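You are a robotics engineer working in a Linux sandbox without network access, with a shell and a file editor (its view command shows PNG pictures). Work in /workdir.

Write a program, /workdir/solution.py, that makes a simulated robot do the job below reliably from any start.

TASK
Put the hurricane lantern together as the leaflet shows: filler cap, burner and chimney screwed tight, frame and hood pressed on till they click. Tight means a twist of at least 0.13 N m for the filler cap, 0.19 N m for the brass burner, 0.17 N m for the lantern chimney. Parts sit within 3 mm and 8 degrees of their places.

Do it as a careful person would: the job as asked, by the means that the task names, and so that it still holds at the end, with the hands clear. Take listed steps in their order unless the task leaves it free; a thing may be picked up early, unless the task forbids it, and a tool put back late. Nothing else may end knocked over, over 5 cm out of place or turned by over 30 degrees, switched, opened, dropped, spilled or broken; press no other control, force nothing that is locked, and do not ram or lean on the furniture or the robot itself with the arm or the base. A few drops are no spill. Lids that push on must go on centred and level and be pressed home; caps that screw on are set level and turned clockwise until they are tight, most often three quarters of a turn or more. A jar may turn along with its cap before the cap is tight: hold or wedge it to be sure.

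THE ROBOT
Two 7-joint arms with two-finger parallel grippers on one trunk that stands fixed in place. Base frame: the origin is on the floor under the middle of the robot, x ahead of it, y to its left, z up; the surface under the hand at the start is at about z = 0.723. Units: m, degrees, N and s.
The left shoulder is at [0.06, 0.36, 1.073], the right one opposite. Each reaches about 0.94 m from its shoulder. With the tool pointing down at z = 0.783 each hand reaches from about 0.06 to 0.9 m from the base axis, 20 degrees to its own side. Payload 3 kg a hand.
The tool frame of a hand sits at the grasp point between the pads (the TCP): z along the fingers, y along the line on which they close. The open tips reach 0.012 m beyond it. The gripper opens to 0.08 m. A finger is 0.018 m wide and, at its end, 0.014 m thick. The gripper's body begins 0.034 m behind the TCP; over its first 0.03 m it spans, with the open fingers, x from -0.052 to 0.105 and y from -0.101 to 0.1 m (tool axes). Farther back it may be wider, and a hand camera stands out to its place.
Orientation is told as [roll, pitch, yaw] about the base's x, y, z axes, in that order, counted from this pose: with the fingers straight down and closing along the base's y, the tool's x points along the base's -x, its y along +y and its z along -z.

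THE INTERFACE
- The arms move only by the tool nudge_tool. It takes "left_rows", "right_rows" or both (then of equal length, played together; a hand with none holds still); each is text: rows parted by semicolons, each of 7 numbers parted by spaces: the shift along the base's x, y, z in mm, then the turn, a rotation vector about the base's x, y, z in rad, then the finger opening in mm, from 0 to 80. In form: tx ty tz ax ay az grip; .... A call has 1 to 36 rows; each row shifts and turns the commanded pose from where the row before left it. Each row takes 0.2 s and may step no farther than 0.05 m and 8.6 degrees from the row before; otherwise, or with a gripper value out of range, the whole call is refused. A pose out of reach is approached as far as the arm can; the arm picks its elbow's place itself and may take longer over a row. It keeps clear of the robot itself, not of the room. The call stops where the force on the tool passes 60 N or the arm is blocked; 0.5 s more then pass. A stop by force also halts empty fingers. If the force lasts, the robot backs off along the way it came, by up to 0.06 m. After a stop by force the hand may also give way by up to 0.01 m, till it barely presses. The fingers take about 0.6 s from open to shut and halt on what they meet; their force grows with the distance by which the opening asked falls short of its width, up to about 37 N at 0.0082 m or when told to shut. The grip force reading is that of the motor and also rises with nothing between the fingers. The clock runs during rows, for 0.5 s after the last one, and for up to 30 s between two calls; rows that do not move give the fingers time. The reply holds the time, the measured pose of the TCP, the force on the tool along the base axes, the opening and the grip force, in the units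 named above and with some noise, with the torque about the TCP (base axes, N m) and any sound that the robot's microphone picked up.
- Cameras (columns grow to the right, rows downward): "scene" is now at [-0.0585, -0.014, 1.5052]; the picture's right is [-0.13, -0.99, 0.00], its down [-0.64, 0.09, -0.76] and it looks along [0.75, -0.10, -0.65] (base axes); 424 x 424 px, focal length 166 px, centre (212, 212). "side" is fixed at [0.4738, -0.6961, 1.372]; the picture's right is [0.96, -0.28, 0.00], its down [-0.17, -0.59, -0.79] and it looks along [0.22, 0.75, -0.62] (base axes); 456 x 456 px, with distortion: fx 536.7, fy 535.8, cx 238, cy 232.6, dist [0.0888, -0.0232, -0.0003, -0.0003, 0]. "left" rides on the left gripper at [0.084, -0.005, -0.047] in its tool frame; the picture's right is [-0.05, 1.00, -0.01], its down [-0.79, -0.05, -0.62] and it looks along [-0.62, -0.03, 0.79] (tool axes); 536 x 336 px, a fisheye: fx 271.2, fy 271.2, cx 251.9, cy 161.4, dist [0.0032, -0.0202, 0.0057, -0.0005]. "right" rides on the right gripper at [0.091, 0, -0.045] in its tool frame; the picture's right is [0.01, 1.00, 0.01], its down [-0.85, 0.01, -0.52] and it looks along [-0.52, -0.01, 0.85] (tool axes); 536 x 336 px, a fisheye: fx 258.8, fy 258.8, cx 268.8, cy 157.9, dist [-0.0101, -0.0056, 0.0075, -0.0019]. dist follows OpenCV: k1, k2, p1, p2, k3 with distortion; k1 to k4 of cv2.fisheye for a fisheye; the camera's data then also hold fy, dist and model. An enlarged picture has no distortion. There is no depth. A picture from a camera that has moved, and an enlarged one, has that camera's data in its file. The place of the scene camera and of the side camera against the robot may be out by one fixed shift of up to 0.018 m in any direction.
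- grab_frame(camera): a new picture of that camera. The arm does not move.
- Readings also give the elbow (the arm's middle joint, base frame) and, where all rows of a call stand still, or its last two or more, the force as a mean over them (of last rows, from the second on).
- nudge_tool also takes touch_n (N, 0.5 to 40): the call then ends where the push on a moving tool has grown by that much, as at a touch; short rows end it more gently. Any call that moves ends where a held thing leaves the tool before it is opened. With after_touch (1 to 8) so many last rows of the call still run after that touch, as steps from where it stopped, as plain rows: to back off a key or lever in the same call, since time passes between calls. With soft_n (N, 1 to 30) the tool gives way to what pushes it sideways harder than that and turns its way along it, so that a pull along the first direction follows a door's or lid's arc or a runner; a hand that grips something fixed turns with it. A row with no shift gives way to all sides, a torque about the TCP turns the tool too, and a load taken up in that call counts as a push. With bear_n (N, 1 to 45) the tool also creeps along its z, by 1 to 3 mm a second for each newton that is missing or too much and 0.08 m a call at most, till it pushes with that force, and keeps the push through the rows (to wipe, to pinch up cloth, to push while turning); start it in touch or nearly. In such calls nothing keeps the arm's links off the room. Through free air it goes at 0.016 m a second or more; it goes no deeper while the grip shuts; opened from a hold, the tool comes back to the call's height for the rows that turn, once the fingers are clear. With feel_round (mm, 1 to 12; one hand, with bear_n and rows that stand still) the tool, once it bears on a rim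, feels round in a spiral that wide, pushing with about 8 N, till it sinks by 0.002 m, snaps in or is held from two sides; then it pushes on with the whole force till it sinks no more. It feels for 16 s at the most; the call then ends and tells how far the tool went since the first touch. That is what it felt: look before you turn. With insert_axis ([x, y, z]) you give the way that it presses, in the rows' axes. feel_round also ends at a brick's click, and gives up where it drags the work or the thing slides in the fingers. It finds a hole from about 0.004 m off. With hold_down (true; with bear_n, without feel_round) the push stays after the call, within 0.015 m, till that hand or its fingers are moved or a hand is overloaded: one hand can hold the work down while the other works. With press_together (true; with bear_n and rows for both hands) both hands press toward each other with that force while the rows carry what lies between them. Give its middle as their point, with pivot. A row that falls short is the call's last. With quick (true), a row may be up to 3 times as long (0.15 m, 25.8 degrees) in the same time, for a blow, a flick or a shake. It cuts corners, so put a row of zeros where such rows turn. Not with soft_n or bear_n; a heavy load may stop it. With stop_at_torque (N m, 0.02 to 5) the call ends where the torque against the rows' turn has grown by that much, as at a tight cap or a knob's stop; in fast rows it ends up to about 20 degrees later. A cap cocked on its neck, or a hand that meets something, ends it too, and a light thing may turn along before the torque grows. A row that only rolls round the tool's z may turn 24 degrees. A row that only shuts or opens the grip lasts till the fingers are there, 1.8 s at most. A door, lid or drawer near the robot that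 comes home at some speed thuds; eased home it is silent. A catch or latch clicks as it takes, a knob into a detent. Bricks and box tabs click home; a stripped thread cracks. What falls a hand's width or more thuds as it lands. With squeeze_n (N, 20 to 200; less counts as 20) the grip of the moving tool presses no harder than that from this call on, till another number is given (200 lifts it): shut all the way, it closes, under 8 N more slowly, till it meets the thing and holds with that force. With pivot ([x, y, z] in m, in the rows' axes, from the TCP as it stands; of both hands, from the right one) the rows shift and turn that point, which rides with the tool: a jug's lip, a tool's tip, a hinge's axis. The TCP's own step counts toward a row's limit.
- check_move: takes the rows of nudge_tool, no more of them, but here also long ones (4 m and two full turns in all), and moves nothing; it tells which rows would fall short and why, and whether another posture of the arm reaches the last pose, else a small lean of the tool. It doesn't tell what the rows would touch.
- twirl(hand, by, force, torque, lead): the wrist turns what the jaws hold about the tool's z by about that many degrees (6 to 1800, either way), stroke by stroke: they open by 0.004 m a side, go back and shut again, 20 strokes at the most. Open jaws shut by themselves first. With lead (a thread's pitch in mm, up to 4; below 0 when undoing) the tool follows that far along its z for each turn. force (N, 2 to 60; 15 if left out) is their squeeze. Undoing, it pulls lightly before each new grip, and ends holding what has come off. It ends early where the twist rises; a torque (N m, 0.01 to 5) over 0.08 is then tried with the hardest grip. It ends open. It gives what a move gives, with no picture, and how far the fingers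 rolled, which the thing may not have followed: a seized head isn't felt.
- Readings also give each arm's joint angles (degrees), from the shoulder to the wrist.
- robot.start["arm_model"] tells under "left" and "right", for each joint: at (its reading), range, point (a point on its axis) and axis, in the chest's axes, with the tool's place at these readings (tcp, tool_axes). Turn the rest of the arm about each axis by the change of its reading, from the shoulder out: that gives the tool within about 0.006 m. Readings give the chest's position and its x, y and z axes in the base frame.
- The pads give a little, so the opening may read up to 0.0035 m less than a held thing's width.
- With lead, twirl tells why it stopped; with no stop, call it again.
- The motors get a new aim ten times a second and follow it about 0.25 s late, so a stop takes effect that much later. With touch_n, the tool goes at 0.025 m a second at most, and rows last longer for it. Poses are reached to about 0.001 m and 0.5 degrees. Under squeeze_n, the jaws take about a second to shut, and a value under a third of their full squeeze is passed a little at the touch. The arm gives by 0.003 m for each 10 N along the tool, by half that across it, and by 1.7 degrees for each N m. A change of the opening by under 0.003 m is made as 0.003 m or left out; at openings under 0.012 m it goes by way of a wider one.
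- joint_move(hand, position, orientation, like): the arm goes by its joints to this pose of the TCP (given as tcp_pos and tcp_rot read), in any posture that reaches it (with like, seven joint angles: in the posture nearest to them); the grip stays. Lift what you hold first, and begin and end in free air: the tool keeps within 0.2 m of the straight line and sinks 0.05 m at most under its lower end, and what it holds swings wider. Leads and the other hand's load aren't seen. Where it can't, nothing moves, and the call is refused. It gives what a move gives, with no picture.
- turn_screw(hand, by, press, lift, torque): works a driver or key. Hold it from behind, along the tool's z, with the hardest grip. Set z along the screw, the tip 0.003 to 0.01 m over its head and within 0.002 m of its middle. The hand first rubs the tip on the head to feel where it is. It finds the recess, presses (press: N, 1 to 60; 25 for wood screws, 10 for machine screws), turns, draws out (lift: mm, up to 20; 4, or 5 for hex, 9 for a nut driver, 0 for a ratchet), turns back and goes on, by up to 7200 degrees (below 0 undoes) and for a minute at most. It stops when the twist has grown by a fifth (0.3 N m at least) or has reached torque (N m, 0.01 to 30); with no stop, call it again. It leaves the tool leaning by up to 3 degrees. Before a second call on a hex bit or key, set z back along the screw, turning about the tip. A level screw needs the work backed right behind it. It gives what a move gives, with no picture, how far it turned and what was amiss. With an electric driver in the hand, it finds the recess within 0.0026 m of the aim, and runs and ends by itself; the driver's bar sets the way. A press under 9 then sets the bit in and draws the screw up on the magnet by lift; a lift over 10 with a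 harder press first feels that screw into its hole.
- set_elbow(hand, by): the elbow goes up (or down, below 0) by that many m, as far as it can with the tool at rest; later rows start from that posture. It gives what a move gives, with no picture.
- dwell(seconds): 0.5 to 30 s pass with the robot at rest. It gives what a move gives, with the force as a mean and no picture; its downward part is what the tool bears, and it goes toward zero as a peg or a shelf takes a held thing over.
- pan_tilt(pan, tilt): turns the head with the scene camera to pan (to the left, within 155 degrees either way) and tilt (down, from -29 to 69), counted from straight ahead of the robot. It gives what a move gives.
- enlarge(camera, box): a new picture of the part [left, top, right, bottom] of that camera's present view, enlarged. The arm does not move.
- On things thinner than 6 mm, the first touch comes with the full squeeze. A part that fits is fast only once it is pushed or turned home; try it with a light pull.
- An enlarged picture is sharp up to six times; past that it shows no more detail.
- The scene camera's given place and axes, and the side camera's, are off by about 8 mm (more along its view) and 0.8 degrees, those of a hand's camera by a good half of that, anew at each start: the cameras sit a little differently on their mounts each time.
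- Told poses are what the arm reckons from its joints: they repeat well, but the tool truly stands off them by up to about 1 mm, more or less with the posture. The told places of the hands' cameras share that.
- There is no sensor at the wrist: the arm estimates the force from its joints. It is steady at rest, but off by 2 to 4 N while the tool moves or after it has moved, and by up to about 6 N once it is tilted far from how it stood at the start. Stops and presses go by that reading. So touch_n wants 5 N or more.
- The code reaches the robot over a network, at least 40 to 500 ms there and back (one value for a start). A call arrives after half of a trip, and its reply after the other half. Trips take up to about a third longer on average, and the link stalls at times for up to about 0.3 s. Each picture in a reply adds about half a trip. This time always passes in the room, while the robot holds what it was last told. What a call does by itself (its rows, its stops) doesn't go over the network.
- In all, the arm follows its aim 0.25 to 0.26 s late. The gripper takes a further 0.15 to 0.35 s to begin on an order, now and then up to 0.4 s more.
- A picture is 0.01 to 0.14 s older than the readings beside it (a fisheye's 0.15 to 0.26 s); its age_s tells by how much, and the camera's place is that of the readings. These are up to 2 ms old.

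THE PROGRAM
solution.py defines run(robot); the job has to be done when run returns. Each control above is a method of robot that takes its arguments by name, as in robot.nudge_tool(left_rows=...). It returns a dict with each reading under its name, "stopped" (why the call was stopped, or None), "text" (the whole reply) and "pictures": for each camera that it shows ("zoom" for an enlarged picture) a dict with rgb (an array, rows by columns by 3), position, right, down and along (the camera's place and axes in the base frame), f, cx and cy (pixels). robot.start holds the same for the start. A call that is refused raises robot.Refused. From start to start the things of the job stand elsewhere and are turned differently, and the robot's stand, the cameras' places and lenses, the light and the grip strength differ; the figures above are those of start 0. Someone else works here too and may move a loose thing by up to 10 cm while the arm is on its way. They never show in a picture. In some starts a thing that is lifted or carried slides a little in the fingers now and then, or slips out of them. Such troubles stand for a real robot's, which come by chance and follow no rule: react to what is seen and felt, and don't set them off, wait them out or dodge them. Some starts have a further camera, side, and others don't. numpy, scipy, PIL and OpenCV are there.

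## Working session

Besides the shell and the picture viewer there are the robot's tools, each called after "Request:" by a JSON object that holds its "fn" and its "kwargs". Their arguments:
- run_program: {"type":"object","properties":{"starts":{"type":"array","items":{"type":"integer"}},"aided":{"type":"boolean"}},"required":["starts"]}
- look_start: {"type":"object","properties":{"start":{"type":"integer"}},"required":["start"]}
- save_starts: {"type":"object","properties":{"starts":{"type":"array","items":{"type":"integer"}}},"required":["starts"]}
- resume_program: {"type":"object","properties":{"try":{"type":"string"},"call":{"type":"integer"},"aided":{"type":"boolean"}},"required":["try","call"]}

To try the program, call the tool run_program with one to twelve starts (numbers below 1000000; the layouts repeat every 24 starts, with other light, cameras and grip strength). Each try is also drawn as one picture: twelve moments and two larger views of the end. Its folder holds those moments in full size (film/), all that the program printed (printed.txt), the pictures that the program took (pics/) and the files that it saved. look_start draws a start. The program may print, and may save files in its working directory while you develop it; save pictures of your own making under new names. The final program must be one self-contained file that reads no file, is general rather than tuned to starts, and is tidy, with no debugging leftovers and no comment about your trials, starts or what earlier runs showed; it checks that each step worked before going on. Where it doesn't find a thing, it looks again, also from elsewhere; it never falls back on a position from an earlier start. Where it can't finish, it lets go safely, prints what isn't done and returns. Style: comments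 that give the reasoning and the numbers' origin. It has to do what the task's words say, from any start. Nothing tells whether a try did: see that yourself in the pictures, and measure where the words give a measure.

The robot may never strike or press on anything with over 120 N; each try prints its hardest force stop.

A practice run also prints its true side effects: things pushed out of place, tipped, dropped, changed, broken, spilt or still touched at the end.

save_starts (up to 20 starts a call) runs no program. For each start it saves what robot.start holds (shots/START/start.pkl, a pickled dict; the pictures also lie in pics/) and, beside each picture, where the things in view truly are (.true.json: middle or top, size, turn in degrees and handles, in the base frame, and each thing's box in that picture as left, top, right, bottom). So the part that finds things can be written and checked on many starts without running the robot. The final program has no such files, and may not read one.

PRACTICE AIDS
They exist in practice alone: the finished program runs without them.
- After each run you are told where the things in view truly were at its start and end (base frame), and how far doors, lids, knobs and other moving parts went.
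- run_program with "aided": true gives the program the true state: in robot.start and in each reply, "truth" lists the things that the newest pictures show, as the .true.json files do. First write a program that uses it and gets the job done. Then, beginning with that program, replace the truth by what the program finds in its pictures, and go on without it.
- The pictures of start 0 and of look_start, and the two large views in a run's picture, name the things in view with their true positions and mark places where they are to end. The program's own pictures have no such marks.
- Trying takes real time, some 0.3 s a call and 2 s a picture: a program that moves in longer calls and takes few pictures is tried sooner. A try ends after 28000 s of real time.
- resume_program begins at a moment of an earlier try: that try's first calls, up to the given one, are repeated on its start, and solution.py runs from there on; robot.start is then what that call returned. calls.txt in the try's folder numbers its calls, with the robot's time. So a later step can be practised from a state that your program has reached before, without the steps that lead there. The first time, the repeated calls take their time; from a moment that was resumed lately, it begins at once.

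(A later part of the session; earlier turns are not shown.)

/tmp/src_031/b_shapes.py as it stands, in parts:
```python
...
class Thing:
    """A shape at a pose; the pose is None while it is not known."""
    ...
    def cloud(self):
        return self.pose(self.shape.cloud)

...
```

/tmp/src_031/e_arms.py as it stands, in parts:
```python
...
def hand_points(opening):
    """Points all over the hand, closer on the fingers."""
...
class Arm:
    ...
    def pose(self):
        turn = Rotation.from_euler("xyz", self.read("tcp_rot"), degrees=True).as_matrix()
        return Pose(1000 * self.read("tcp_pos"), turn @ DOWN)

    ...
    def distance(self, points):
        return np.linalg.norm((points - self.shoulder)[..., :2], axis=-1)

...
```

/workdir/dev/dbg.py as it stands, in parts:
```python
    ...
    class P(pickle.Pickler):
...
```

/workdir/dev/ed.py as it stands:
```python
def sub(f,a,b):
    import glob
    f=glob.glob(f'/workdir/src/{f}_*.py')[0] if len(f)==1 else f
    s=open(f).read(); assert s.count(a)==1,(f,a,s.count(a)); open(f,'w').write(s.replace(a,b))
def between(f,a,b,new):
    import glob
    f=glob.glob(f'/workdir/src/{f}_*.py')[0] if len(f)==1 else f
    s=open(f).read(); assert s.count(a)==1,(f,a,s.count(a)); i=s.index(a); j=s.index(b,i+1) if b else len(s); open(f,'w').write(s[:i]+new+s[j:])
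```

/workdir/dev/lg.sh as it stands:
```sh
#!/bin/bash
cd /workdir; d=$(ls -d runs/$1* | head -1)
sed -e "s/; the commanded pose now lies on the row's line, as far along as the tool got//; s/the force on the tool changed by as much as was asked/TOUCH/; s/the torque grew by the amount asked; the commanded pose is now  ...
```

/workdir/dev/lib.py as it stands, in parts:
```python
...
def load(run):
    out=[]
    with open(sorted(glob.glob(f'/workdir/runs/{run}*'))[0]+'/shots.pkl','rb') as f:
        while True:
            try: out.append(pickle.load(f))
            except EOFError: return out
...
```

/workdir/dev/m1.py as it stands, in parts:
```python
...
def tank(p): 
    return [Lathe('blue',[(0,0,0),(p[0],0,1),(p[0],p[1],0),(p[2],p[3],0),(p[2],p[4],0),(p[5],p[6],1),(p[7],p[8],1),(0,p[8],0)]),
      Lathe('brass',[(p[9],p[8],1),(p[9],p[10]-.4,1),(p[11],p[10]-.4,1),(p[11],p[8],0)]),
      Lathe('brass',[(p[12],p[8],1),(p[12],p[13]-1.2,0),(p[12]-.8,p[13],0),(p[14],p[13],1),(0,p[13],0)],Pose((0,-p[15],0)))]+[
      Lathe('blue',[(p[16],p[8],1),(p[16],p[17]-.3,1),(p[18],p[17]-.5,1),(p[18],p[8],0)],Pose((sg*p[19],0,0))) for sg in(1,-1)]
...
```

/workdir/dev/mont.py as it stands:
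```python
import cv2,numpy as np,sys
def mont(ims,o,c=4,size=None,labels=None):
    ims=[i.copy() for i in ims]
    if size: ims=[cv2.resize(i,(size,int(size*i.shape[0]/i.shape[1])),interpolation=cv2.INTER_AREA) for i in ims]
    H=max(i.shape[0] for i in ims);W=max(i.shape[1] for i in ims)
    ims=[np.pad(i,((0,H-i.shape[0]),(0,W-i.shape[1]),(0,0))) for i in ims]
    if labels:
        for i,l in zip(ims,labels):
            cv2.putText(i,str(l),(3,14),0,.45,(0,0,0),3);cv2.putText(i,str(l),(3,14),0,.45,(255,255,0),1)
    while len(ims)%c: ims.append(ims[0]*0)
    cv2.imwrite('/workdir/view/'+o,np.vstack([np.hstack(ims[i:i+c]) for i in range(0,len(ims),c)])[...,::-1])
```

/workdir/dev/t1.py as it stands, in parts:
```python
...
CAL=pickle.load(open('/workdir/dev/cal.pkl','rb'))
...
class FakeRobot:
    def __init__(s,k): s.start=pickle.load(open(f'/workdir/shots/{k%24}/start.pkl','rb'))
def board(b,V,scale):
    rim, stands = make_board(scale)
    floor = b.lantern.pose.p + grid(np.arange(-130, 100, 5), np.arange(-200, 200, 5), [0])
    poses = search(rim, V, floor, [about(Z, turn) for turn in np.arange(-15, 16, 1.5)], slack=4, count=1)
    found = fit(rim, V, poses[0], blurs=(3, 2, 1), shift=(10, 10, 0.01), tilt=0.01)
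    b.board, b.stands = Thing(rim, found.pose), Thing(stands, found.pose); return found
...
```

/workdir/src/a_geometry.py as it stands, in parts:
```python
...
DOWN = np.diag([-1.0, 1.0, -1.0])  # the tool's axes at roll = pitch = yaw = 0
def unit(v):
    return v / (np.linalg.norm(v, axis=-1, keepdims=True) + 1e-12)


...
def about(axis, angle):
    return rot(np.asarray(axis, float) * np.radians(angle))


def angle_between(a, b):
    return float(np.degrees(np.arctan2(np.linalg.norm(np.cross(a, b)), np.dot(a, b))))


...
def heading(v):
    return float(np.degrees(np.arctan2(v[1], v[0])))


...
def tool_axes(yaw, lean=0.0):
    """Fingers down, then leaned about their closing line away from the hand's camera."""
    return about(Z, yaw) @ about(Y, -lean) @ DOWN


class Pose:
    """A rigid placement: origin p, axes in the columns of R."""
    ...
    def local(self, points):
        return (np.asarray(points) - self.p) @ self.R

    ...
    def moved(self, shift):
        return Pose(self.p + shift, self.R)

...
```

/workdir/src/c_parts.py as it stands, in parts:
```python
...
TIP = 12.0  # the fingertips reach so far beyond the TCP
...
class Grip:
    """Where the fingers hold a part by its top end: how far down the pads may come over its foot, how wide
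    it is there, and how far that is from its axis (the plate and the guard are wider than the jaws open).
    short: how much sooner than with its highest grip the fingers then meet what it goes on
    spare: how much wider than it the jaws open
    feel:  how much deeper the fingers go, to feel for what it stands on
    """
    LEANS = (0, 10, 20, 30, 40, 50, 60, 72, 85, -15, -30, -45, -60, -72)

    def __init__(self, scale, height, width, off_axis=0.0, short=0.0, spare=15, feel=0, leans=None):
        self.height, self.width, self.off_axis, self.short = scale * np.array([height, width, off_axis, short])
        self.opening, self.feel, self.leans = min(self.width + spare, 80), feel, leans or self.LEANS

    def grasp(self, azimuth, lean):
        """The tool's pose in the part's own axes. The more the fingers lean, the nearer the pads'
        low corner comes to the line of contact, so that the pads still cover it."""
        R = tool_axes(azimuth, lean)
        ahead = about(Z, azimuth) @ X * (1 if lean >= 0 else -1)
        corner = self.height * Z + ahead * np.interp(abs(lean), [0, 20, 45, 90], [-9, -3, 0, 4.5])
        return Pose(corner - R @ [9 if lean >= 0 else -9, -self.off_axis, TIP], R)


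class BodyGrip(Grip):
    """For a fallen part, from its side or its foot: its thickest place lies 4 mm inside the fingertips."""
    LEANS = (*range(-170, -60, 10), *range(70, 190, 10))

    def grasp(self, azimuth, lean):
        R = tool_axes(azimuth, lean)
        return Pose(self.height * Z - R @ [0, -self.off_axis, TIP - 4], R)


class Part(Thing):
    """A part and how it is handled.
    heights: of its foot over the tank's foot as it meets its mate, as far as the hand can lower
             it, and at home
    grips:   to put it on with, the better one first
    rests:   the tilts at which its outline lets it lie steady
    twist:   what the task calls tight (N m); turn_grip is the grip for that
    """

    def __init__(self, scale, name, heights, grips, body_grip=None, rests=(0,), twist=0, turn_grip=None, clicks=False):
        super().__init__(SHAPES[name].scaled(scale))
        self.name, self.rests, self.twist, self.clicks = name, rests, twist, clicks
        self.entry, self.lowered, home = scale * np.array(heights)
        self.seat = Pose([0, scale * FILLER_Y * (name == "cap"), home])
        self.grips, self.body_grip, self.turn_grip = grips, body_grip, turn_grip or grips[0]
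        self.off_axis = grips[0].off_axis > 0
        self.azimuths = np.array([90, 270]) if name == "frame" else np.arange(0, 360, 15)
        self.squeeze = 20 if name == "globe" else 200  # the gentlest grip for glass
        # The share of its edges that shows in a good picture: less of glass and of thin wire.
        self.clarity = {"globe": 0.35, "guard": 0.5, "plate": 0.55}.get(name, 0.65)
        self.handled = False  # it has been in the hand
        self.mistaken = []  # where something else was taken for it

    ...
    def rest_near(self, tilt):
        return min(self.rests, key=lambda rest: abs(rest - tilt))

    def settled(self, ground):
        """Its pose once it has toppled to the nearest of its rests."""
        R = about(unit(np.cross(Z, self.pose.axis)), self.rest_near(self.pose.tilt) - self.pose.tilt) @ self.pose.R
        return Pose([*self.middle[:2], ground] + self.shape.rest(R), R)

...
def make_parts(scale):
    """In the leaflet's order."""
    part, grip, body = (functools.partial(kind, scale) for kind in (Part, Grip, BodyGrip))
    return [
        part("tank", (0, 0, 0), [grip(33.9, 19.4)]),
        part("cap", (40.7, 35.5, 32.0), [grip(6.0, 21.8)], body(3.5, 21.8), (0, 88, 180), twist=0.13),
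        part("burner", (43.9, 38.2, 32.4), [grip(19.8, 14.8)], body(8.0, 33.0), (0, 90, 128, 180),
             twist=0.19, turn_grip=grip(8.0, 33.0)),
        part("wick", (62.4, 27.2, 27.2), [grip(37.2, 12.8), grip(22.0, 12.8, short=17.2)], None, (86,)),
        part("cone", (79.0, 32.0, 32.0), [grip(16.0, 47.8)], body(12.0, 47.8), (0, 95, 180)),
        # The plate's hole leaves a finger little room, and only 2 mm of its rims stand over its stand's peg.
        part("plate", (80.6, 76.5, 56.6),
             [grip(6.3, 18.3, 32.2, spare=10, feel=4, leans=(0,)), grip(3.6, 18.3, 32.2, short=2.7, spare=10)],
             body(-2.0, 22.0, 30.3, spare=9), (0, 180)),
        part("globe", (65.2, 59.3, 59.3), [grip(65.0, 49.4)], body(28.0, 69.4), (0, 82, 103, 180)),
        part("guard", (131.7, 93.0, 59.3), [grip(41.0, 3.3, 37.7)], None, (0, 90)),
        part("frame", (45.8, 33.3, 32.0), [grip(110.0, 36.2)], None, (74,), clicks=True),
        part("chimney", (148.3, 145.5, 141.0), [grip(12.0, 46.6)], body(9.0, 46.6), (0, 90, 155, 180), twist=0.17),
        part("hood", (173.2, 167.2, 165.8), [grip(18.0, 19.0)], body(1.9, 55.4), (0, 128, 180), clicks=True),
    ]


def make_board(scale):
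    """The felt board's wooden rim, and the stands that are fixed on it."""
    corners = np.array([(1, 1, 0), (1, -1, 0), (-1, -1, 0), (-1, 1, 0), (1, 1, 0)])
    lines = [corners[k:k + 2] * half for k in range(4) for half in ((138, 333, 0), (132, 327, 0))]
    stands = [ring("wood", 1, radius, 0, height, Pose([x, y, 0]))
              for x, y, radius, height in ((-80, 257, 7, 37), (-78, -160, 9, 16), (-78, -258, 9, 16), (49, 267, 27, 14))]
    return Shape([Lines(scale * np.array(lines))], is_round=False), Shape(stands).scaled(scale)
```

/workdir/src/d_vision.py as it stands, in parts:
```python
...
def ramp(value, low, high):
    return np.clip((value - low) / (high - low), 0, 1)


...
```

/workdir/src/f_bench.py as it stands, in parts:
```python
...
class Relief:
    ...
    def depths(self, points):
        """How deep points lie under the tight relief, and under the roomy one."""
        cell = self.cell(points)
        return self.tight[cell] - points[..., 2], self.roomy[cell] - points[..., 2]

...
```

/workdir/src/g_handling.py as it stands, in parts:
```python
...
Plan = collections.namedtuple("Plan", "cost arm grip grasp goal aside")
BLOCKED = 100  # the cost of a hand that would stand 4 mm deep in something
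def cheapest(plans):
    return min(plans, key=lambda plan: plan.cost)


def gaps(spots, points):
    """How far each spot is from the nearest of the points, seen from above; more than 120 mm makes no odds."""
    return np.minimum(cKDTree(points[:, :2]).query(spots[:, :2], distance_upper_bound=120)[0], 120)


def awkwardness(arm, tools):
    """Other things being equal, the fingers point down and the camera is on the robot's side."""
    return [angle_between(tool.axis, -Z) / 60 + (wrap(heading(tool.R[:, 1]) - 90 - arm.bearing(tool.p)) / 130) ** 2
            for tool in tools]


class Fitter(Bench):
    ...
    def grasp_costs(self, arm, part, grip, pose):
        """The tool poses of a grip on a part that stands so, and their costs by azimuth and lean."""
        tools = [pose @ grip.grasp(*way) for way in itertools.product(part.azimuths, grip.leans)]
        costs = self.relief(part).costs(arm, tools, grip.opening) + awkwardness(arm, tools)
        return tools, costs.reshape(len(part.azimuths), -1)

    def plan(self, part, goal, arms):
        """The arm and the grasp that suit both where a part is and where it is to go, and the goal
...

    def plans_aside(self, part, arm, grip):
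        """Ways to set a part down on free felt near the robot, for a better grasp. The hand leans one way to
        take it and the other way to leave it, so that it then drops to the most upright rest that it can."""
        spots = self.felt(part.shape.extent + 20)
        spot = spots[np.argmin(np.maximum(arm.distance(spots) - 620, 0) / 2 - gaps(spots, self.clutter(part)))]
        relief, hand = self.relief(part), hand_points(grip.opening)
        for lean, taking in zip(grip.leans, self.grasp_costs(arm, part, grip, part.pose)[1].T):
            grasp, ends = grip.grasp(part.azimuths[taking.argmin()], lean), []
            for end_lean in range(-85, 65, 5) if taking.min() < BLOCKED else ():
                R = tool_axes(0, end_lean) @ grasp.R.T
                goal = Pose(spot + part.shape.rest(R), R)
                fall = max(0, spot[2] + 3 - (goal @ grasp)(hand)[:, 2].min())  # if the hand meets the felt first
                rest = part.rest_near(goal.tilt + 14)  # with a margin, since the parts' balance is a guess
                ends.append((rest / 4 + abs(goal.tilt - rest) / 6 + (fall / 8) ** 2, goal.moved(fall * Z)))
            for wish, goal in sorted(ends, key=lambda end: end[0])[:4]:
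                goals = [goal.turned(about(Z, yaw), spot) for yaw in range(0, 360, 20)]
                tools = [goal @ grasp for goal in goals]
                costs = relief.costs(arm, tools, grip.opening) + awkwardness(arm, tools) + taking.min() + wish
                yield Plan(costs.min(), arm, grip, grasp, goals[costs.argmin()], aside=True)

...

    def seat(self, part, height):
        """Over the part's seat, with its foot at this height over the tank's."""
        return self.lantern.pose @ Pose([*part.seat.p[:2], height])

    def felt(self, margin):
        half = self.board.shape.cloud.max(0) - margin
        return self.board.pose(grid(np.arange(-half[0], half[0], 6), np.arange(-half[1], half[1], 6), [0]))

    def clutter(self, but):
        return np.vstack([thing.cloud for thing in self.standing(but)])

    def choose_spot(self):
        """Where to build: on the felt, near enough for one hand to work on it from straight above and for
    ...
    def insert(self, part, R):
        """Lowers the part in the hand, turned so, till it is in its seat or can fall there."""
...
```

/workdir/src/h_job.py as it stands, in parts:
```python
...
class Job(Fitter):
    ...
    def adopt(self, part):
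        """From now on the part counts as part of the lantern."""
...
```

```bash
cd /workdir; for r in 034_start24 034_start25; do echo == $r; dev/lg.sh $r | grep -E "^(<< plan|!! |DROP|<< inspect|<< find_parts)" | grep -v "TROUBLE \(insert\|set_down\)" | python3 -c "
import sys,re
for l in sys.stdin:
    l=l.strip()
    if 'find_parts' in l: l='  found '+' '.join(x for i,x in enumerate(l[14:].split(' | ')) if i==0 or not re.match(r'\w+ [0-4] ',x) and 'frame' not in x)
    l=re.sub(r'T:tank[^|]*\| ','',l) if 'inspect' in l else l
    l=re.sub(r' y-?\d+ ',' ',l).replace('<< ','').replace('!! ','').replace('TROUBLE ','!')
    if l.startswith('!pick'): l=l.split(' T:')[0]
    if 'inspect' in l and 'missing' in l: continue
    print(l[:150])
" | uniq; done
```

```text
== 034_start24
  found cap 0 t4/0
plan left lean 20 cost 1.1 w19 from tilt 0 T:tank [787, -13, 752] t0 z[729, 775]
DROP tank 10 27
  found cap 1 t3/0
LIES T:tank [739, 7, 752] t0 z[729, 775] rel [-126. 121. -22.]
plan right lean 0 cost 0.1 w19 from tilt 0 T:tank [739, 7, 752] t0 z[729, 775]
plan right lean 0 cost 0.2 w21 from tilt 0 T:cap [613, 128, 730] t0 z[723, 737]
DROP cap 4 11
  found cap 68 t161/0
LIES T:cap [613, 128, 749] t0 z[742, 757] rel [-91. 113. -3.]
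plan right lean 140 cost 31.2 w21 ASIDE [651. -329. 754.] tilt 105 from tilt 176 T:cap [613, 128, 749] t0 z[742, 757]
plan right lean 85 cost 113.1 w21 ASIDE [655. -327. 739.] tilt 85 from tilt 88 T:cap [656, -326, 740] t88 z[725, 755]
!pick no hand can get at it
  found cap 1 t85/88
LIES T:cap [656, -326, 740] t88 z[725, 755] rel [-48. -341. -12.]
plan right lean 85 cost 108.7 w21 ASIDE [655. -327. 739.] tilt 85 from tilt 88 T:cap [656, -326, 740] t88 z[725, 755]
!pick no hand can get at it
  found cap 1 t86/88
LIES T:cap [656, -326, 740] t88 z[725, 755] rel [-48. -341. -12.]
plan right lean 85 cost 95.2 w21 ASIDE [655. -327. 739.] tilt 85 from tilt 88 T:cap [656, -326, 740] t88 z[725, 755]
!pick the fingers met something on the way down to it
FAILED cap
plan left lean 0 cost 0.0 w15 from tilt 0 T:burner [699, 157, 744] t0 z[729, 759]
DROP burner 3 11
  found burner 1 t1/0
LIES T:burner [701, 99, 744] t0 z[729, 759] rel [-3. 84. -8.]
plan right lean 10 cost 0.4 w15 from tilt 0 T:burner [701, 99, 744] t0 z[729, 759]
inspect burner high home off [0.1 -0. -1.1] tilt 0.7 T:burner [702, 15, 781] t0 z[766, 796]
plan left lean 40 cost 3.4 w13 from tilt 0 T:wick [911, 139, 755] t0 z[729, 780]
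DROP wick 13 19
  found wick 3 t88/85
LIES T:wick [800, 14, 735] t85 z[724, 746] rel [98. -1. -17.]
plan left lean 50 cost 565.0 w13 from tilt 86 T:wick [800, 14, 735] t85 z[724, 746]
!pick no hand can get at it
  found wick 3 t94/85
LIES T:wick [800, 14, 735] t85 z[724, 746] rel [98. -1. -17.]
plan left lean 50 cost 568.0 w13 from tilt 86 T:wick [800, 14, 735] t85 z[724, 746]
!pick no hand can get at it
  found wick 3 t88/85
LIES T:wick [800, 14, 735] t85 z[724, 746] rel [98. -1. -17.]
plan left lean 50 cost 587.9 w13 from tilt 86 T:wick [800, 14, 735] t85 z[724, 746]
!pick no hand can get at it
FAILED wick
plan left lean 0 cost 0.1 w47 from tilt 0 T:cone [774, 88, 753] t0 z[729, 777]
DROP cone 9 14
  found cone 2 t92/90
LIES T:cone [798, 149, 753] t90 z[728, 778] rel [96. 134. 1.]
plan left lean 60 cost 6.1 w47 ASIDE [699. 148. 741.] tilt 20 from tilt 91 T:cone [798, 149, 753] t90 z[728, 778]
plan left lean 0 cost 0.1 w47 from tilt 0 T:cone [700, 144, 753] t0 z[729, 777]
inspect cone high home off [0.6 -0.9 -0.3] tilt 0.3 T:cone [704, 13, 785] t0 z[761, 809]
plan left lean 0 cost 0.7 w18 from tilt 0 T:plate [838, 209, 745] t0 z[740, 749]
DROP plate 9 16
  found plate 2 t1/0
LIES T:plate [772, 99, 733] t0 z[729, 738] rel [69. 85. -19.]
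plan left lean 0 cost 0.0 w18 from tilt 0 T:plate [772, 99, 733] t0 z[729, 738]
inspect plate high home off [0.6 -1.1 0.3] tilt 0.4 T:plate [704, 13, 789] t0 z[785, 794]
plan right lean 10 cost 0.3 w48 from tilt 0 T:globe [828, -172, 765] t0 z[729, 800]
DROP globe 12 18
  found globe 1 t103/103
LIES T:globe [817, -131, 761] t103 z[708, 814] rel [114. -145. 9.]
plan right lean 85 cost 6.4 w48 ASIDE [807. -140. 741.] tilt 25 from tilt 104 T:globe [817, -131, 761] t103 z[708, 814]
plan right lean 0 cost 0.0 w48 from tilt 0 T:globe [804, -152, 765] t0 z[729, 800]
  found globe 240 t177/0
LIES T:globe [700, 16, 796] t0 z[761, 832] rel [-3. 2. 44.]
plan left lean -72 cost 4.6 w48 ASIDE [716. 141. 730.] tilt 2 from tilt 88 T:globe [700, 16, 796] t0 z[761, 832]
!pick it has been moved
  found globe 240 t102/0
LIES T:globe [700, 16, 796] t0 z[761, 832] rel [-3. 2. 44.]
plan left lean 85 cost 9.8 w48 ASIDE [708. 153. 741.] tilt 25 from tilt 105 T:globe [700, 16, 796] t0 z[761, 832]
!pick it has been moved
FAILED globe
plan right lean 0 cost 0.0 w3 from tilt 0 T:guard [811, -286, 752] t0 z[728, 777]
DROP guard 2 21
  found guard 2 t0/0
LIES T:guard [799, -229, 752] t0 z[728, 777] rel [96. -243. 0.]
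plan right lean 0 cost 0.0 w3 from tilt 0 T:guard [799, -229, 752] t0 z[728, 777]
inspect guard high askew off [10. -0.1 -15.5] tilt 6.3 T:guard [705, 14, 788] t7 z[758, 818]
inspect guard high askew off [10.7 -2.8 -13.4] tilt 8.5 T:guard [705, 14, 788] t7 z[758, 818]
inspect guard high askew off [12.1 -1.7 -13.3] tilt 9.6 T:guard [705, 14, 788] t7 z[758, 818]
inspect guard high askew off [11.5 -2.1 -13.6] tilt 9.0 T:guard [705, 14, 788] t7 z[758, 818]
inspect guard high askew off [11.1 -1.6 -13.9] tilt 8.3 T:guard [705, 14, 788] t7 z[758, 818]
  found guard none
LIES T:guard [705, 14, 788] t7 z[758, 818] rel [2. 0. 36.]
inspect guard high askew off [12. -1.5 -13.5] tilt 9.3 T:guard [705, 14, 788] t7 z[758, 818]
inspect guard high askew off [10.3 -2.1 -14.] tilt 7.7 T:guard [705, 14, 788] t7 z[758, 818]
inspect guard high askew off [12. -1.7 -13.3] tilt 9.5 T:guard [705, 14, 788] t7 z[758, 818]
inspect guard high askew off [10.5 -1.4 -15.8] tilt 7.0 T:guard [705, 14, 788] t7 z[758, 818]
inspect guard high askew off [11.5 -1.7 -13.6] tilt 8.9 T:guard [705, 14, 788] t7 z[758, 818]
inspect guard high askew off [11.8 -2. -13.5] tilt 9.3 T:guard [705, 14, 788] t7 z[758, 818]
  found guard none
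LIES T:guard [705, 14, 788] t7 z[758, 818] rel [2. 0. 36.]
inspect guard high askew off [11. -2.7 -13.2] tilt 8.9 T:guard [705, 14, 788] t7 z[758, 818]
inspect guard high askew off [11.8 -2. -13.3] tilt 9.4 T:guard [705, 14, 788] t7 z[758, 818]
inspect guard high askew off [12. -1.6 -13.9] tilt 9.2 T:guard [705, 14, 788] t7 z[758, 818]
inspect guard high askew off [10.8 -0.8 -14.9] tilt 7.5 T:guard [705, 14, 788] t7 z[758, 818]
inspect guard high askew off [10.5 -1.5 -14.1] tilt 7.6 T:guard [705, 14, 788] t7 z[758, 818]
inspect guard high askew off [12.1 -1.9 -13.4] tilt 9.7 T:guard [705, 14, 788] t7 z[758, 818]
FAILED guard
plan right lean 40 cost 1.7 w36 from tilt 75 T:frame [658, -252, 748] t75 z[705, 791]
DROP frame 1 27
  found frame 0 t73/73
LIES T:frame [640, -248, 746] t73 z[697, 795] rel [-63. -262. -6.]
plan right lean 20 cost 1.7 w36 from tilt 73 T:frame [640, -248, 746] t73 z[697, 795]
inspect frame high home off [0.6 -0.1 -0.3] tilt 0.6 T:frame [704, 13, 818] t0 z[761, 875]
plan left lean 0 cost 0.0 w46 from tilt 0 T:chimney [668, -115, 745] t0 z[729, 761]
DROP chimney 8 16
  found chimney 1 t156/155
LIES T:chimney [599, -144, 739] t155 z[711, 767] rel [-105. -157. -13.]
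plan right lean 110 cost 23.8 w46 ASIDE [783. -325. 752.] tilt 90 from tilt 156 T:chimney [599, -144, 739] t155 z[711, 767]
plan right lean -80 cost 7.3 w46 ASIDE [797. -323. 738.] tilt 25 from tilt 90 T:chimney [799, -322, 752] t90 z[724, 780]
plan right lean 0 cost 0.1 w46 from tilt 0 T:chimney [795, -326, 745] t0 z[729, 761]
inspect chimney high home off [-0.2 0. 1.] tilt 0.2 T:chimney [704, 13, 889] t0 z[873, 905]
plan right lean 0 cost 0.0 w19 from tilt 0 T:hood [538, -65, 737] t0 z[723, 751]
DROP hood 9 20
  found hood 1 t10/9
LIES T:hood [621, -26, 741] t9 z[722, 760] rel [-83. -39. -11.]
plan right lean 0 cost 0.2 w19 from tilt 10 T:hood [621, -26, 741] t9 z[722, 760]
inspect hood high home off [-0.1 0.1 0.3] tilt 0.3 T:hood [703, 13, 911] t0 z[897, 925]
== 034_start25
  found cap 2 t3/0
plan left lean 0 cost 0.2 w19 from tilt 0 T:tank [758, 114, 755] t0 z[732, 778]
DROP tank 13 17
  found cap 2 t3/0
LIES T:tank [742, 8, 755] t0 z[732, 778] rel [-171. -3. -22.]
plan right lean 0 cost 0.2 w21 from tilt 0 T:cap [571, 5, 733] t0 z[726, 740]
DROP cap 0 12
  found cap 2 t3/0
LIES T:cap [571, 5, 733] t0 z[726, 740] rel [-171. -3. -22.]
plan right lean 0 cost 0.4 w21 from tilt 0 T:cap [571, 5, 733] t0 z[726, 740]
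inspect cap high home off [-0.2 0.2 0.7] tilt 0.9 T:cap [701, 7, 774] t0 z[767, 781]
plan left lean 0 cost 0.0 w14 from tilt 0 T:burner [730, 235, 747] t0 z[732, 762]
DROP burner 8 16
  found burner 0 t2/0
LIES T:burner [737, 85, 747] t0 z[732, 762] rel [-4. 77. -8.]
plan left lean -15 cost 1.3 w14 from tilt 0 T:burner [737, 85, 747] t0 z[732, 762]
!pick it has been moved
  found burner 1 t2/0
LIES T:burner [813, 85, 747] t0 z[732, 762] rel [72. 77. -8.]
plan left lean 10 cost 0.3 w14 from tilt 0 T:burner [813, 85, 747] t0 z[732, 762]
inspect burner high home off [0. -0.1 0.1] tilt 0.8 T:burner [741, 8, 784] t0 z[769, 799]
plan left lean 40 cost 1.7 w12 from tilt 0 T:wick [906, 195, 751] t0 z[726, 777]
DROP wick 4 17
  found wick 1 t85/85
LIES T:wick [846, 132, 738] t85 z[729, 747] rel [105. 124. -17.]
plan left lean 72 cost 741.1 w12 from tilt 86 T:wick [846, 132, 738] t85 z[729, 747]
!pick no hand can get at it
  found wick 1 t88/85
LIES T:wick [846, 132, 738] t85 z[729, 747] rel [105. 124. -17.]
plan left lean 72 cost 733.3 w12 from tilt 86 T:wick [846, 132, 738] t85 z[729, 747]
!pick no hand can get at it
  found wick 1 t85/85
LIES T:wick [846, 132, 738] t85 z[729, 747] rel [105. 124. -17.]
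plan left lean 72 cost 741.3 w12 from tilt 86 T:wick [846, 132, 738] t85 z[729, 747]
!pick no hand can get at it
FAILED wick
plan right lean 10 cost 0.5 w46 from tilt 0 T:cone [661, -58, 756] t0 z[732, 779]
DROP cone 3 11
  found cone 1 t0/0
LIES T:cone [556, -170, 749] t0 z[726, 773] rel [-185. -178. -6.]
plan right lean 0 cost 0.5 w46 from tilt 0 T:cone [556, -170, 749] t0 z[726, 773]
inspect cone high home off [0.6 -0.6 -0.6] tilt 0.3 T:cone [742, 8, 787] t0 z[764, 811]
plan left lean 0 cost 0.9 w18 from tilt 0 T:plate [811, 291, 747] t0 z[743, 752]
DROP plate 12 19
  found plate 1 t1/0
LIES T:plate [782, 99, 736] t0 z[732, 740] rel [41. 91. -19.]
plan left lean 0 cost 0.1 w18 from tilt 0 T:plate [782, 99, 736] t0 z[732, 740]
inspect plate high home off [-0.4 -1.6 -0.1] tilt 0.1 T:plate [741, 6, 792] t0 z[788, 796]
plan right lean 0 cost 0.0 w48 from tilt 0 T:globe [790, -117, 767] t0 z[732, 802]
DROP globe 6 14
  found globe 1 t101/102
LIES T:globe [736, -176, 763] t102 z[708, 817] rel [-5. -184. 8.]
plan right lean 85 cost 22.2 w48 ASIDE [728. -147. 759.] tilt 75 from tilt 101 T:globe [736, -176, 763] t102 z[708, 817]
plan right lean 100 cost 22.2 w67 ASIDE [726. -135. 759.] tilt 75 from tilt 99 T:globe [779, -127, 763] t102 z[708, 817]
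plan right lean 100 cost 22.2 w67 ASIDE [726. -135. 759.] tilt 75 from tilt 100 T:globe [775, -135, 764] t103 z[709, 818]
plan right lean 100 cost 22.2 w67 ASIDE [726. -135. 759.] tilt 75 from tilt 99 T:globe [775, -135, 764] t103 z[709, 818]
plan right lean 100 cost 22.2 w67 ASIDE [726. -135. 759.] tilt 75 from tilt 100 T:globe [775, -135, 764] t103 z[709, 818]
  found globe 1 t103/103
LIES T:globe [775, -135, 764] t103 z[709, 818] rel [34. -143. 9.]
plan right lean 100 cost 22.2 w67 ASIDE [726. -135. 759.] tilt 75 from tilt 100 T:globe [775, -135, 764] t103 z[709, 818]
plan right lean 100 cost 22.2 w67 ASIDE [726. -135. 759.] tilt 75 from tilt 100 T:globe [775, -136, 764] t103 z[709, 818]
plan right lean 100 cost 22.2 w67 ASIDE [726. -135. 759.] tilt 75 from tilt 100 T:globe [778, -138, 764] t103 z[709, 818]
plan right lean 100 cost 22.2 w67 ASIDE [726. -135. 759.] tilt 75 from tilt 100 T:globe [775, -135, 764] t103 z[709, 818]
  found globe 2 t101/103
LIES T:globe [775, -136, 764] t103 z[709, 818] rel [34. -144. 9.]
plan right lean 90 cost 22.2 w67 ASIDE [728. -147. 759.] tilt 75 from tilt 99 T:globe [775, -136, 764] t103 z[709, 818]
plan right lean 100 cost 22.2 w67 ASIDE [726. -135. 759.] tilt 75 from tilt 100 T:globe [776, -129, 764] t103 z[709, 818]
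plan right lean 100 cost 22.2 w67 ASIDE [726. -135. 759.] tilt 75 from tilt 100 T:globe [779, -136, 764] t103 z[709, 818]
plan right lean 90 cost 22.2 w67 ASIDE [728. -147. 759.] tilt 75 from tilt 99 T:globe [774, -136, 764] t103 z[709, 818]
plan right lean 100 cost 22.2 w67 ASIDE [726. -135. 759.] tilt 75 from tilt 101 T:globe [780, -129, 764] t103 z[709, 818]
FAILED globe
plan right lean 0 cost 0.0 w3 from tilt 0 T:guard [823, -241, 755] t0 z[731, 779]
DROP guard 13 19
  found guard 2 t90/90
LIES T:guard [741, -91, 770] t90 z[726, 814] rel [0. -99. 15.]
plan right lean 85 cost 7.6 w3 ASIDE [687. 156. 756.] tilt 30 from tilt 90 T:guard [741, -91, 770] t90 z[726, 814]
!pick the fingers met something on the way down to it
  found guard 1 t90/90
LIES T:guard [740, -91, 770] t90 z[726, 814] rel [-1. -99. 15.]
plan left lean -60 cost 3.0 w3 ASIDE [689. 168. 732.] tilt 0 from tilt 90 T:guard [740, -91, 770] t90 z[726, 814]
!pick the fingers met something on the way down to it
  found guard 1 t90/90
LIES T:guard [741, -91, 770] t90 z[726, 815] rel [0. -99. 15.]
plan left lean -60 cost 3.1 w3 ASIDE [689. 168. 732.] tilt 0 from tilt 90 T:guard [741, -91, 770] t90 z[726, 815]
!pick the fingers met something on the way down to it
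FAILED guard
plan right lean 60 cost 1.9 w35 from tilt 71 T:frame [659, -234, 748] t71 z[702, 794]
DROP frame 7 23
  found frame 1 t73/73
LIES T:frame [659, -145, 749] t73 z[701, 797] rel [-82. -153. -6.]
plan right lean 72 cost 792.4 w35 from tilt 73 T:frame [659, -145, 749] t73 z[701, 797]
!pick no hand can get at it
  found frame 1 t73/73
LIES T:frame [659, -145, 749] t73 z[701, 797] rel [-82. -153. -6.]
plan right lean 72 cost 792.6 w35 from tilt 73 T:frame [659, -145, 749] t73 z[701, 797]
!pick no hand can get at it
  found frame 2 t73/73
LIES T:frame [659, -145, 749] t73 z[701, 797] rel [-82. -153. -6.]
plan right lean 72 cost 793.6 w35 from tilt 73 T:frame [659, -145, 749] t73 z[701, 797]
!pick no hand can get at it
FAILED frame
```

```bash
cd /workdir/dev && cat > t11.py <<'EOF'
# when did a part move: RUN NAME
from lib import *
S=load(sys.argv[1]); last=None
for s in S:
    t=s['truth'][sys.argv[2]]
    if t and (last is None or np.linalg.norm(np.array(t['centre'])-last)>.02): last=np.array(t['centre']); print(s['call'],s['part'],s['tag'],last*1000,t['tilt'])
EOF
python3 t11.py 034_start24 plate | tail -2; python3 t11.py 034_start25 plate | tail -2; for r in 034_start24 034_start25; do ./lg.sh $r | grep -B2 -A3 "DROP globe" | cut -c1-200; done; ./lg.sh 034_start24 | grep CHECK | tr '\n' ' '; ./lg.sh 034_start25 | grep CHECK | tr '\n' ' '; tail -n1 ../runs/034*/log.txt
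```

```text
616 plate look_from/look_round/measure_lantern [704.  13. 789.] 0
644 globe scan/survey/persist [783. -36. 749.] 157
556 plate look_from/look_round/measure_lantern [741.   6. 792.] 0
584 globe scan/survey/persist [855. -51. 736.] 0
 fit check_hold globe [833.5 -172.4 748.8] d [5. -0.2 -0.] tilt 9.4 sup 0.30 err[-1.3 -0.5 -4.8] t0
>> insert globe (1350s)
DROP globe 12 18
 #637 travel t1375/5.4 r [704.7 12.7 881.6] [0. -10.2 30.9] F[0.8 0. 1.3] Mz-0.09 w57.5 
 #638 travel t1380/3.1 r [704.3 12.9 931.2] [0.1 -10.1 30.9] F[-0.2 -0.9 0.8] Mz-0.13 w0.0 
!! TROUBLE insert the held thing left the tool T:globe [817, -131, 761] y-149 t103 z[708, 814]
 fit check_hold globe [787.6 -117.4 751.8] d [-1.1 -0.4 1.1] tilt 4.9 sup 0.40 err[0.6 -0.1 -2.6] t0
>> insert globe (1025s)
DROP globe 6 14
 #576 travel t1039/4.0 r [740.9 6.2 901.] [-0.1 -0.4 31.1] F[-0.2 -1.4 -1.1] Mz-0.08 w57.4 
 #577 travel t1044/3.2 r [740.9 6.9 950.3] [0.1 -0.5 31.1] F[0.2 -0.4 0.7] Mz-0.2 w0.0 
!! TROUBLE insert the held thing left the tool T:globe [736, -176, 763] y73 t102 z[708, 817]
CHECKPOINT tank call 1 CHECKPOINT cap call 95 CHECKPOINT tank9 call 251 CHECKPOINT burner call 252 CHECKPOINT tank8 call 324 CHECKPOINT wick call 325 CHECKPOINT cone call 463 CHECKPOINT plate call 548 CHECKPOINT globe call 619 CHECKPOINT guard call 793 CHECKPOINT frame call 1033 CHECKPOINT chimney call 1118 CHECKPOINT hood call 1212 CHECKPOINT tank call 1 CHECKPOINT cap call 82 CHECKPOINT tank9 call 152 CHECKPOINT burner call 153 CHECKPOINT tank8 call 272 CHECKPOINT wick call 273 CHECKPOINT cone call 408 CHECKPOINT plate call 482 CHECKPOINT globe call 559 CHECKPOINT guard call 902 CHECKPOINT frame call 1046 ==> ../runs/034_start24/log.txt <==
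END 3194s {'dwell': 15, 'nudge_tool': 1905, 'enlarge': 578, 'set_elbow': 30}

==> ../runs/034_start25/log.txt <==
END 2289s {'dwell': 12, 'nudge_tool': 1503, 'enlarge': 406, 'set_elbow': 30}
```

```bash
cd /workdir && cat dev/t4.py dev/t5.py
```

```text
from t1 import *
import lib
for k in map(int,sys.argv[1:]):
    f=pickle.load(open(f'found_{k}.pkl','rb')); T=load(CAL[k]['dir'])[-1]['truth']; b=Job(FakeRobot(k)); b.lantern,*b.loose=make_parts(f['scale']); b.lantern.pose=Pose(*f['tank'])
    rim,st=make_board(f['scale']); b.board=Thing(rim,Pose(*f['board'])); b.stands=Thing(st,b.board.pose)
    for p in b.loose:
        t=T[p.name]; p.pose=Pose(*f['parts'][p.name]) if t['tilt']>3 or p.name=='frame' else Pose(np.r_[t['centre'][:2],t['foot_top_z'][0]]*1000)
        if p.shape.is_round and t['tilt']>3: p.pose.R=about(Z, heading(p.pose.axis) + 90) @ about(X, p.pose.tilt)
    t0=time.time(); spot=b.choose_spot(); o=['%d spot %s d %s gap %.0f %.0fs'%(k,spot.p[:2].round(),[round(a.distance(spot.p)) for a in b.arms],min(np.linalg.norm((t.cloud-spot.p)[:,:2],axis=1).min() for t in b.standing(b.lantern))-60,time.time()-t0)]
    def show(p,goal):
        c0,a,gr,g,G,_=b.plan(p,goal,b.arms)
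        b.arm=a; c=b.relief(p).costs(a,[p.pose@g,G@g],gr.opening); lean=angle_between(g.axis,-Z)*np.sign(-g.R[2,0]+1e-9)
        if c.sum()>2.5 or (p.grips.index(gr)!=(p.name=='plate')): o.append('%s %s g%d l%.0f c%.1f+%.1f'%(p.name,a.name[0],p.grips.index(gr),lean,*c))
        return G
    for _ in range(4):
        d,an=b.lantern.pose.gap(spot)
        if d<8 and an<12: break
        b.lantern.pose=show(b.lantern,spot)
    for p in list(b.loose):
        show(p,b.seat(p,p.entry if p.off_axis else p.lowered)); b.lantern.shape=b.lantern.shape.joined(p.shape,p.seat); b.loose.remove(p)
    print(' | '.join(o),'%.0fs'%(time.time()-t0),flush=True)
from lib import *
import lib
from t1 import FakeRobot,CAL
rng=np.random.default_rng(int(sys.argv[1])); k=int(sys.argv[1])
f=pickle.load(open(f'found_{k}.pkl','rb')); b=Job(FakeRobot(k)); b.lantern,*b.loose=make_parts(f['scale']); b.lantern.pose=Pose(*f['tank'])
rim,st=make_board(f['scale']); b.board=Thing(rim,Pose(*f['board'])); b.stands=Thing(st,b.board.pose)
for p in b.loose: p.pose=Pose(*f['parts'][p.name])
b.lantern.pose=b.choose_spot()
for p in list(b.loose):
    for rest in p.rests*(3 if len(p.rests)==1 else 1):
        if rest==0 and p.name!='plate': continue
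        S=b.felt(10); S=S[gaps(S,b.clutter(p))>p.shape.extent+3]; s=S[rng.integers(len(S))]
        R=about(Z,rng.uniform(0,360))@about(X,rest); p.pose=Pose(s+p.shape.rest(R),R); o=['%s %d at %s'%(p.name,rest,s[:2].round())]; t0=time.time()
        for _ in range(5):
            P=b.next_plan(p,b.arms); wl=lambda T:angle_between(T.axis,-Z)*np.sign(-T.R[2,0]+1e-9); yw=lambda T:wrap(heading(T.R[:,1])-90-P.arm.bearing(T.p))
            o.append('%s w%.0f %.0f@%.0f>%.0f@%.0f c%.0f'%(P.arm.name[0],P.grip.width,wl(p.pose@P.grasp),yw(p.pose@P.grasp),wl(P.goal@P.grasp),yw(P.goal@P.grasp),P.cost))
            if not P.aside or P.cost>100: break
            p.pose=P.goal; o[-1]+=' t%.0f f%.0f'%(P.goal.tilt,p.cloud[:,2].min()-b.board.pose.p[2]); p.pose=p.settled(b.board.pose.p[2]); p.pose.R=about(Z,heading(p.pose.axis)+90)@about(X,p.pose.tilt) if p.shape.is_round else p.pose.R
        print(' | '.join(o),'%.0fs'%(time.time()-t0),flush=True)
    b.adopt(p)
```

```bash
cd /workdir && python3 - <<'EOF'
import sys; sys.path.insert(0,'dev')
from ed import *
sub('c','''    LEANS = (0, 10, 20, 30, 40, 50, 60, 72, 85, -15, -30, -45, -60, -72)
''','''    LEANS = (0, 10, 20, 30, 40, 50, 60, 72, 85, -15, -30, -45, -60, -72)
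    PIVOT = Y  # the tool's axis that lies square to the part's
''')
between('c','class BodyGrip','class Part(','''class BodyGrip(Grip):
    """For a fallen part, from its side or its foot: its thickest place lies up to 4 mm inside the fingertips."""
    LEANS = (*range(-170, -60, 10), *range(70, 190, 10))

    def grasp(self, azimuth, lean):
        R = tool_axes(azimuth, lean)
        return Pose(self.height * Z - R @ [0, -self.off_axis, TIP - min(4, self.width / 4)], R)


class EndGrip(Grip):
    """For a fallen part, from end to end. The fingertips come as near to its axis as off_axis."""
    LEANS, PIVOT = (90, -90), X

    def grasp(self, azimuth, lean):
        R = about(Z, azimuth) @ about(X, lean) @ DOWN
        return Pose(self.height * Z - R @ [0, 0, TIP + self.off_axis], R)


''')
sub('c','''    grips:   to put it on with, the better one first
    rests:   the tilts at which its outline lets it lie steady
''','''    grips:   to put it on with, the better one first; spare_grips are for picking it up after a fall
    rests:   the tilts at which its outline lets it lie steady
''')
sub('c','def __init__(self, scale, name, heights, grips, body_grip=None, rests=(0,), twist=0, turn_grip=None, clicks=False):','def __init__(self, scale, name, heights, grips, spare_grips=(), rests=(0,), twist=0, turn_grip=None, clicks=False):')
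sub('c','self.grips, self.body_grip, self.turn_grip = grips, body_grip,','self.grips, self.spare_grips, self.turn_grip = grips, spare_grips,')
between('c','    part, grip, body = ','def make_board','''    part, grip, body, ends = (functools.partial(kind, scale) for kind in (Part, Grip, BodyGrip, EndGrip))
    return [
        part("tank", (0, 0, 0), [grip(33.9, 19.4)]),
        part("cap", (40.7, 35.5, 32.0), [grip(6.0, 21.8)], [body(3.5, 21.8), ends(7.0, 14.1, -4.0)], (0, 88, 180),
             twist=0.13),
        part("burner", (43.9, 38.2, 32.4), [grip(19.8, 14.8)], [body(8.0, 33.0), ends(15.0, 30.0, -10.0)],
             (0, 90, 128, 180), twist=0.19, turn_grip=grip(8.0, 33.0)),
        part("wick", (62.4, 27.2, 27.2), [grip(37.2, 12.8), grip(22.0, 12.8, short=17.2)],
             [body(40.5, 12.8), body(10.0, 7.4), ends(25.8, 51.6, -2.0)], (86,)),
        part("cone", (79.0, 32.0, 32.0), [grip(16.0, 47.8)], [body(12.0, 47.8)], (0, 92, 180)),
        # The plate's hole leaves a finger little room, and only 2 mm of its rims stand over its stand's peg.
        part("plate", (80.6, 76.5, 56.6),
             [grip(6.3, 18.3, 32.2, spare=10, feel=4, leans=(0,)), grip(3.6, 18.3, 32.2, short=2.7, spare=10)],
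             [body(-2.0, 22.0, 30.3, spare=9)], (0, 180)),
        part("globe", (65.2, 59.3, 59.3), [grip(65.0, 49.4)], [body(28.0, 69.4)], (0, 103, 180)),
        part("guard", (131.7, 93.0, 59.3), [grip(41.0, 3.3, 37.7)], [ends(23.8, 47.5, 29.0)], (0, 90)),
        part("frame", (45.8, 33.3, 32.0), [grip(110.0, 36.2)], [body(65.0, 9.4, 55.5)], (74,), clicks=True),
        part("chimney", (148.3, 145.5, 141.0), [grip(12.0, 46.6)], [body(9.0, 46.6)], (0, 90, 155, 180), twist=0.17),
        part("hood", (173.2, 167.2, 165.8), [grip(18.0, 19.0)], [body(1.9, 55.4)], (0, 128, 180), clicks=True),
    ]


''')
between('g','    def plans_aside(','    def seat(','''    def free_spots(self, part):
        """A few spots apart on the felt, and how bad each is: cramped, or hard to reach from above."""
        spots = self.felt(part.shape.extent + 20)
        costs = 20 * ramp(gaps(spots, self.clutter(part)) - part.shape.extent, 60, 0) ** 2
        costs += (np.maximum(np.min([arm.distance(spots) for arm in self.arms], 0) - 700, 0) / 25) ** 2
        for _ in range(6):
            spot = spots[costs.argmin()]
            yield spot, costs.min()
            costs = costs + BLOCKED * (gaps(spots, spot[None]) < 60)

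    def rightings(self, part, arm, grip):
        """Ways to leave a part at the origin. The hand leans one way to take it and the other way to let it go,
        so that it then drops to the most upright rest that it can."""
        hand = hand_points(grip.opening)
        for lean, taking in zip(grip.leans, self.grasp_costs(arm, part, grip, part.pose)[1].T):
            grasp = grip.grasp(part.azimuths[taking.argmin()], lean)
            for end_lean in range(-60, 90, 5) if taking.min() < BLOCKED else ():
                R = about(grip.PIVOT, end_lean) @ DOWN @ grasp.R.T
                goal = Pose(part.shape.rest(R), R)
                fall = max(0, 1 - (goal @ grasp)(hand)[:, 2].min())  # if the hand meets the felt first
                rest = part.rest_near(goal.tilt + part.unsteadiness)
                wish = rest / 4 + abs(goal.tilt - rest) / 6 + (fall / 8) ** 2
                yield Plan(taking.min() + wish, arm, grip, grasp, goal.moved(fall * Z), aside=True)

    def plan_aside(self, part, arms):
        """The best way to set a part down on free felt, for a better grasp or out of the way."""
        grips = [*part.spare_grips, *([] if part.off_axis and part.fallen else part.grips)]
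        ways = [way for arm, grip in itertools.product(arms, grips) for way in self.rightings(part, arm, grip)]
        places, cramped = zip(*((Pose(spot, about(Z, yaw)), cost)
                                for spot, cost in self.free_spots(part) for yaw in range(0, 360, 20)))
        relief, best = self.relief(part), Plan(BLOCKED, *[None] * 5)
        # Left lying, it is next taken from above, with the fingers closing along the same line.
        again = {arm: np.minimum(relief.costs(arm, [place @ Pose((TIP + 2) * Z, DOWN) for place in places], 80), 25)
                 for arm in arms}
        for way in sorted(ways, key=lambda way: way.cost):
            if way.cost + min(cramped) > best.cost - 2:
                break
            goals = [place @ way.goal for place in places]
            tools = [goal @ way.grasp for goal in goals]
            costs = way.cost + relief.costs(way.arm, tools, way.grip.opening) + awkwardness(way.arm, tools) + cramped
            if part.rest_near(way.goal.tilt + part.unsteadiness):  # best with its top toward the arm
                costs += again[way.arm] + [2 + 2 * goal.axis @ unit(goal.p - way.arm.shoulder) for goal in goals]
            best = cheapest([best, way._replace(cost=costs.min(), goal=goals[costs.argmin()])])
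        return best

    def next_plan(self, part, arms):
        """Straight to its seat, unless a part has fallen or cannot go there in any grasp that it now allows."""
        # Held by one side, a part is let go with a finger close to what it goes over: no fault of the grasp.
        direct = self.plan(part, self.seat(part, part.entry if part.off_axis else part.lowered), arms)
        if direct.cost < BLOCKED / 2 and not part.fallen:
            return direct
        return cheapest([direct._replace(cost=max(direct.cost, 0.7 * BLOCKED)), self.plan_aside(part, arms)])

''')
sub('c','''        self.handled = False''','''        # Its balance is a guess, so it is let go this much nearer upright than half way; the guard is squat.
        self.unsteadiness = -5 if name == "guard" else 14
        self.handled = False''')
sub('c','self.rest_near(self.pose.tilt) - self.pose.tilt)','self.rest_near(self.pose.tilt + min(self.unsteadiness, 0)) - self.pose.tilt)')
EOF
cd dev; cat > t5.py <<'EOF'
# Monte Carlo of fallen poses against the planner: t5.py N LAYOUTS
from lib import *
import lib
from t1 import FakeRobot,CAL
N=int(sys.argv[1]); tot=collections.Counter(); bad=collections.Counter(); steps=collections.Counter(); tm=[]
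for k in map(int,sys.argv[2:]):
  rng=np.random.default_rng(k)
  f=pickle.load(open(f'found_{k}.pkl','rb')); b=Job(FakeRobot(k)); b.lantern,*b.loose=make_parts(f['scale']); b.lantern.pose=Pose(*f['tank'])
  rim,st=make_board(f['scale']); b.board=Thing(rim,Pose(*f['board'])); b.stands=Thing(st,b.board.pose)
  for p in b.loose: p.pose=Pose(*f['parts'][p.name])
  b.lantern.pose=b.choose_spot()
  for p in list(b.loose):
    home=p.middle; rests=[r for r in p.rests if r]
    for i in range(N):
        rest=rests[rng.integers(len(rests))] if rng.random()<.4 else rests[0]; rel=b.relief(p)
        while True:
            s=home+rng.random()*(b.lantern.pose.p-home)+rng.normal(0,45,3); s[2]=b.board.pose.p[2]
            if (abs(b.board.pose.local(s))>b.board.shape.cloud.max(0))[:2].any(): s[2]-=6.5
            R=about(Z,rng.uniform(0,360))@about(X,rest); p.pose=Pose(s+p.shape.rest(R),R)
            if rel.depths(p.cloud)[0].max()<1 and s[0]>530: break
        o=['L%d %s %d at %s h%.0f rel %s gap %.0f'%(k,p.name,rest,s[:2].round(),heading(p.pose.axis),(s-b.lantern.pose.p)[:2].round(),gaps(p.cloud,b.clutter(p)).min())]; ok=False
        for j in range(5):
            t0=time.time(); P=b.next_plan(p,b.arms); tm.append(time.time()-t0)
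            if P.cost>=100:
                if hasattr(b,'plan_shove'):
                    c,arm,tool,way=b.plan_shove(p); o.append('SHOVE c%.0f %s'%(c,way[:2].round()))
                    if c<100: p.pose=p.pose.moved(way); continue
                break
            wl=lambda T:angle_between(T.axis,-Z)*np.sign(-T.R[2,0]+1e-9)
            o.append('%s w%.0f %.0f>%.0f c%.0f'%(P.arm.name[0],P.grip.width,wl(p.pose@P.grasp),wl(P.goal@P.grasp),P.cost))
            if not P.aside: ok=P.cost<60; break
            p.pose=P.goal; o[-1]+=' t%.0f f%.0f'%(P.goal.tilt,p.cloud[:,2].min()-b.board.pose.p[2]); p.pose=p.settled(b.board.pose.p[2]); p.pose.R=about(Z,heading(p.pose.axis)+90)@about(X,p.pose.tilt) if p.shape.is_round else p.pose.R
        tot[p.name]+=1; bad[p.name]+=not ok; steps[p.name]+=j
        if not ok or j>2: print('ok ' if ok else '',' | '.join(o),flush=True)
    b.adopt(p)
print({n:(bad[n],tot[n],round(steps[n]/tot[n],1)) for n in tot},'time mean %.1f max %.1f'%(np.mean(tm),max(tm)))
EOF
(timeout 570 python3 t5.py 3 24 27 > /tmp/a.txt 2>&1 &); timeout 570 python3 t5.py 3 25 30; sleep 5; cat /tmp/a.txt
```

```text
 L25 wick 86 at [882.  44.] h34 rel [141.  40.] gap 64
 L25 chimney 90 at [927.  63.] h-150 rel [185.  59.] gap 120
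 L30 guard 90 at [787. -50.] h86 rel [  37. -123.] gap 38
 L30 guard 90 at [858.  55.] h96 rel [109. -19.] gap 10
{'cap': (0, 6, 1.5), 'burner': (0, 6, 1.3), 'wick': (1, 6, 0.7), 'cone': (0, 6, 1.2), 'plate': (0, 6, 1.0), 'globe': (0, 6, 1.0), 'guard': (2, 6, 0.7), 'frame': (0, 6, 0.2), 'chimney': (1, 6, 1.2), 'hood': (0, 6, 1.8)} time mean 0.7 max 2.0
ok  L24 cap 180 at [563. 161.] h58 rel [-139.  147.] gap 109 | r w21 -50>30 c32 t100 f-0 | r w21 -12>-10 c27 t90 f-0 | r w21 -18>40 c20 t30 f25 | r w21 0>0 c0
 L24 wick 86 at [790. -20.] h-60 rel [ 88. -34.] gap 15
 L24 hood 128 at [781.  80.] h-61 rel [79. 66.] gap 20
 L27 guard 90 at [856. -85.] h24 rel [ 133. -157.] gap 68
 L27 guard 90 at [874.  76.] h10 rel [151.   4.] gap 67
{'cap': (0, 6, 1.7), 'burner': (0, 6, 1.3), 'wick': (1, 6, 0.5), 'cone': (0, 6, 1.2), 'plate': (0, 6, 1.0), 'globe': (0, 6, 1.2), 'guard': (2, 6, 0.7), 'frame': (0, 6, 0.0), 'chimney': (0, 6, 1.3), 'hood': (1, 6, 1.0)} time mean 0.8 max 2.1
```

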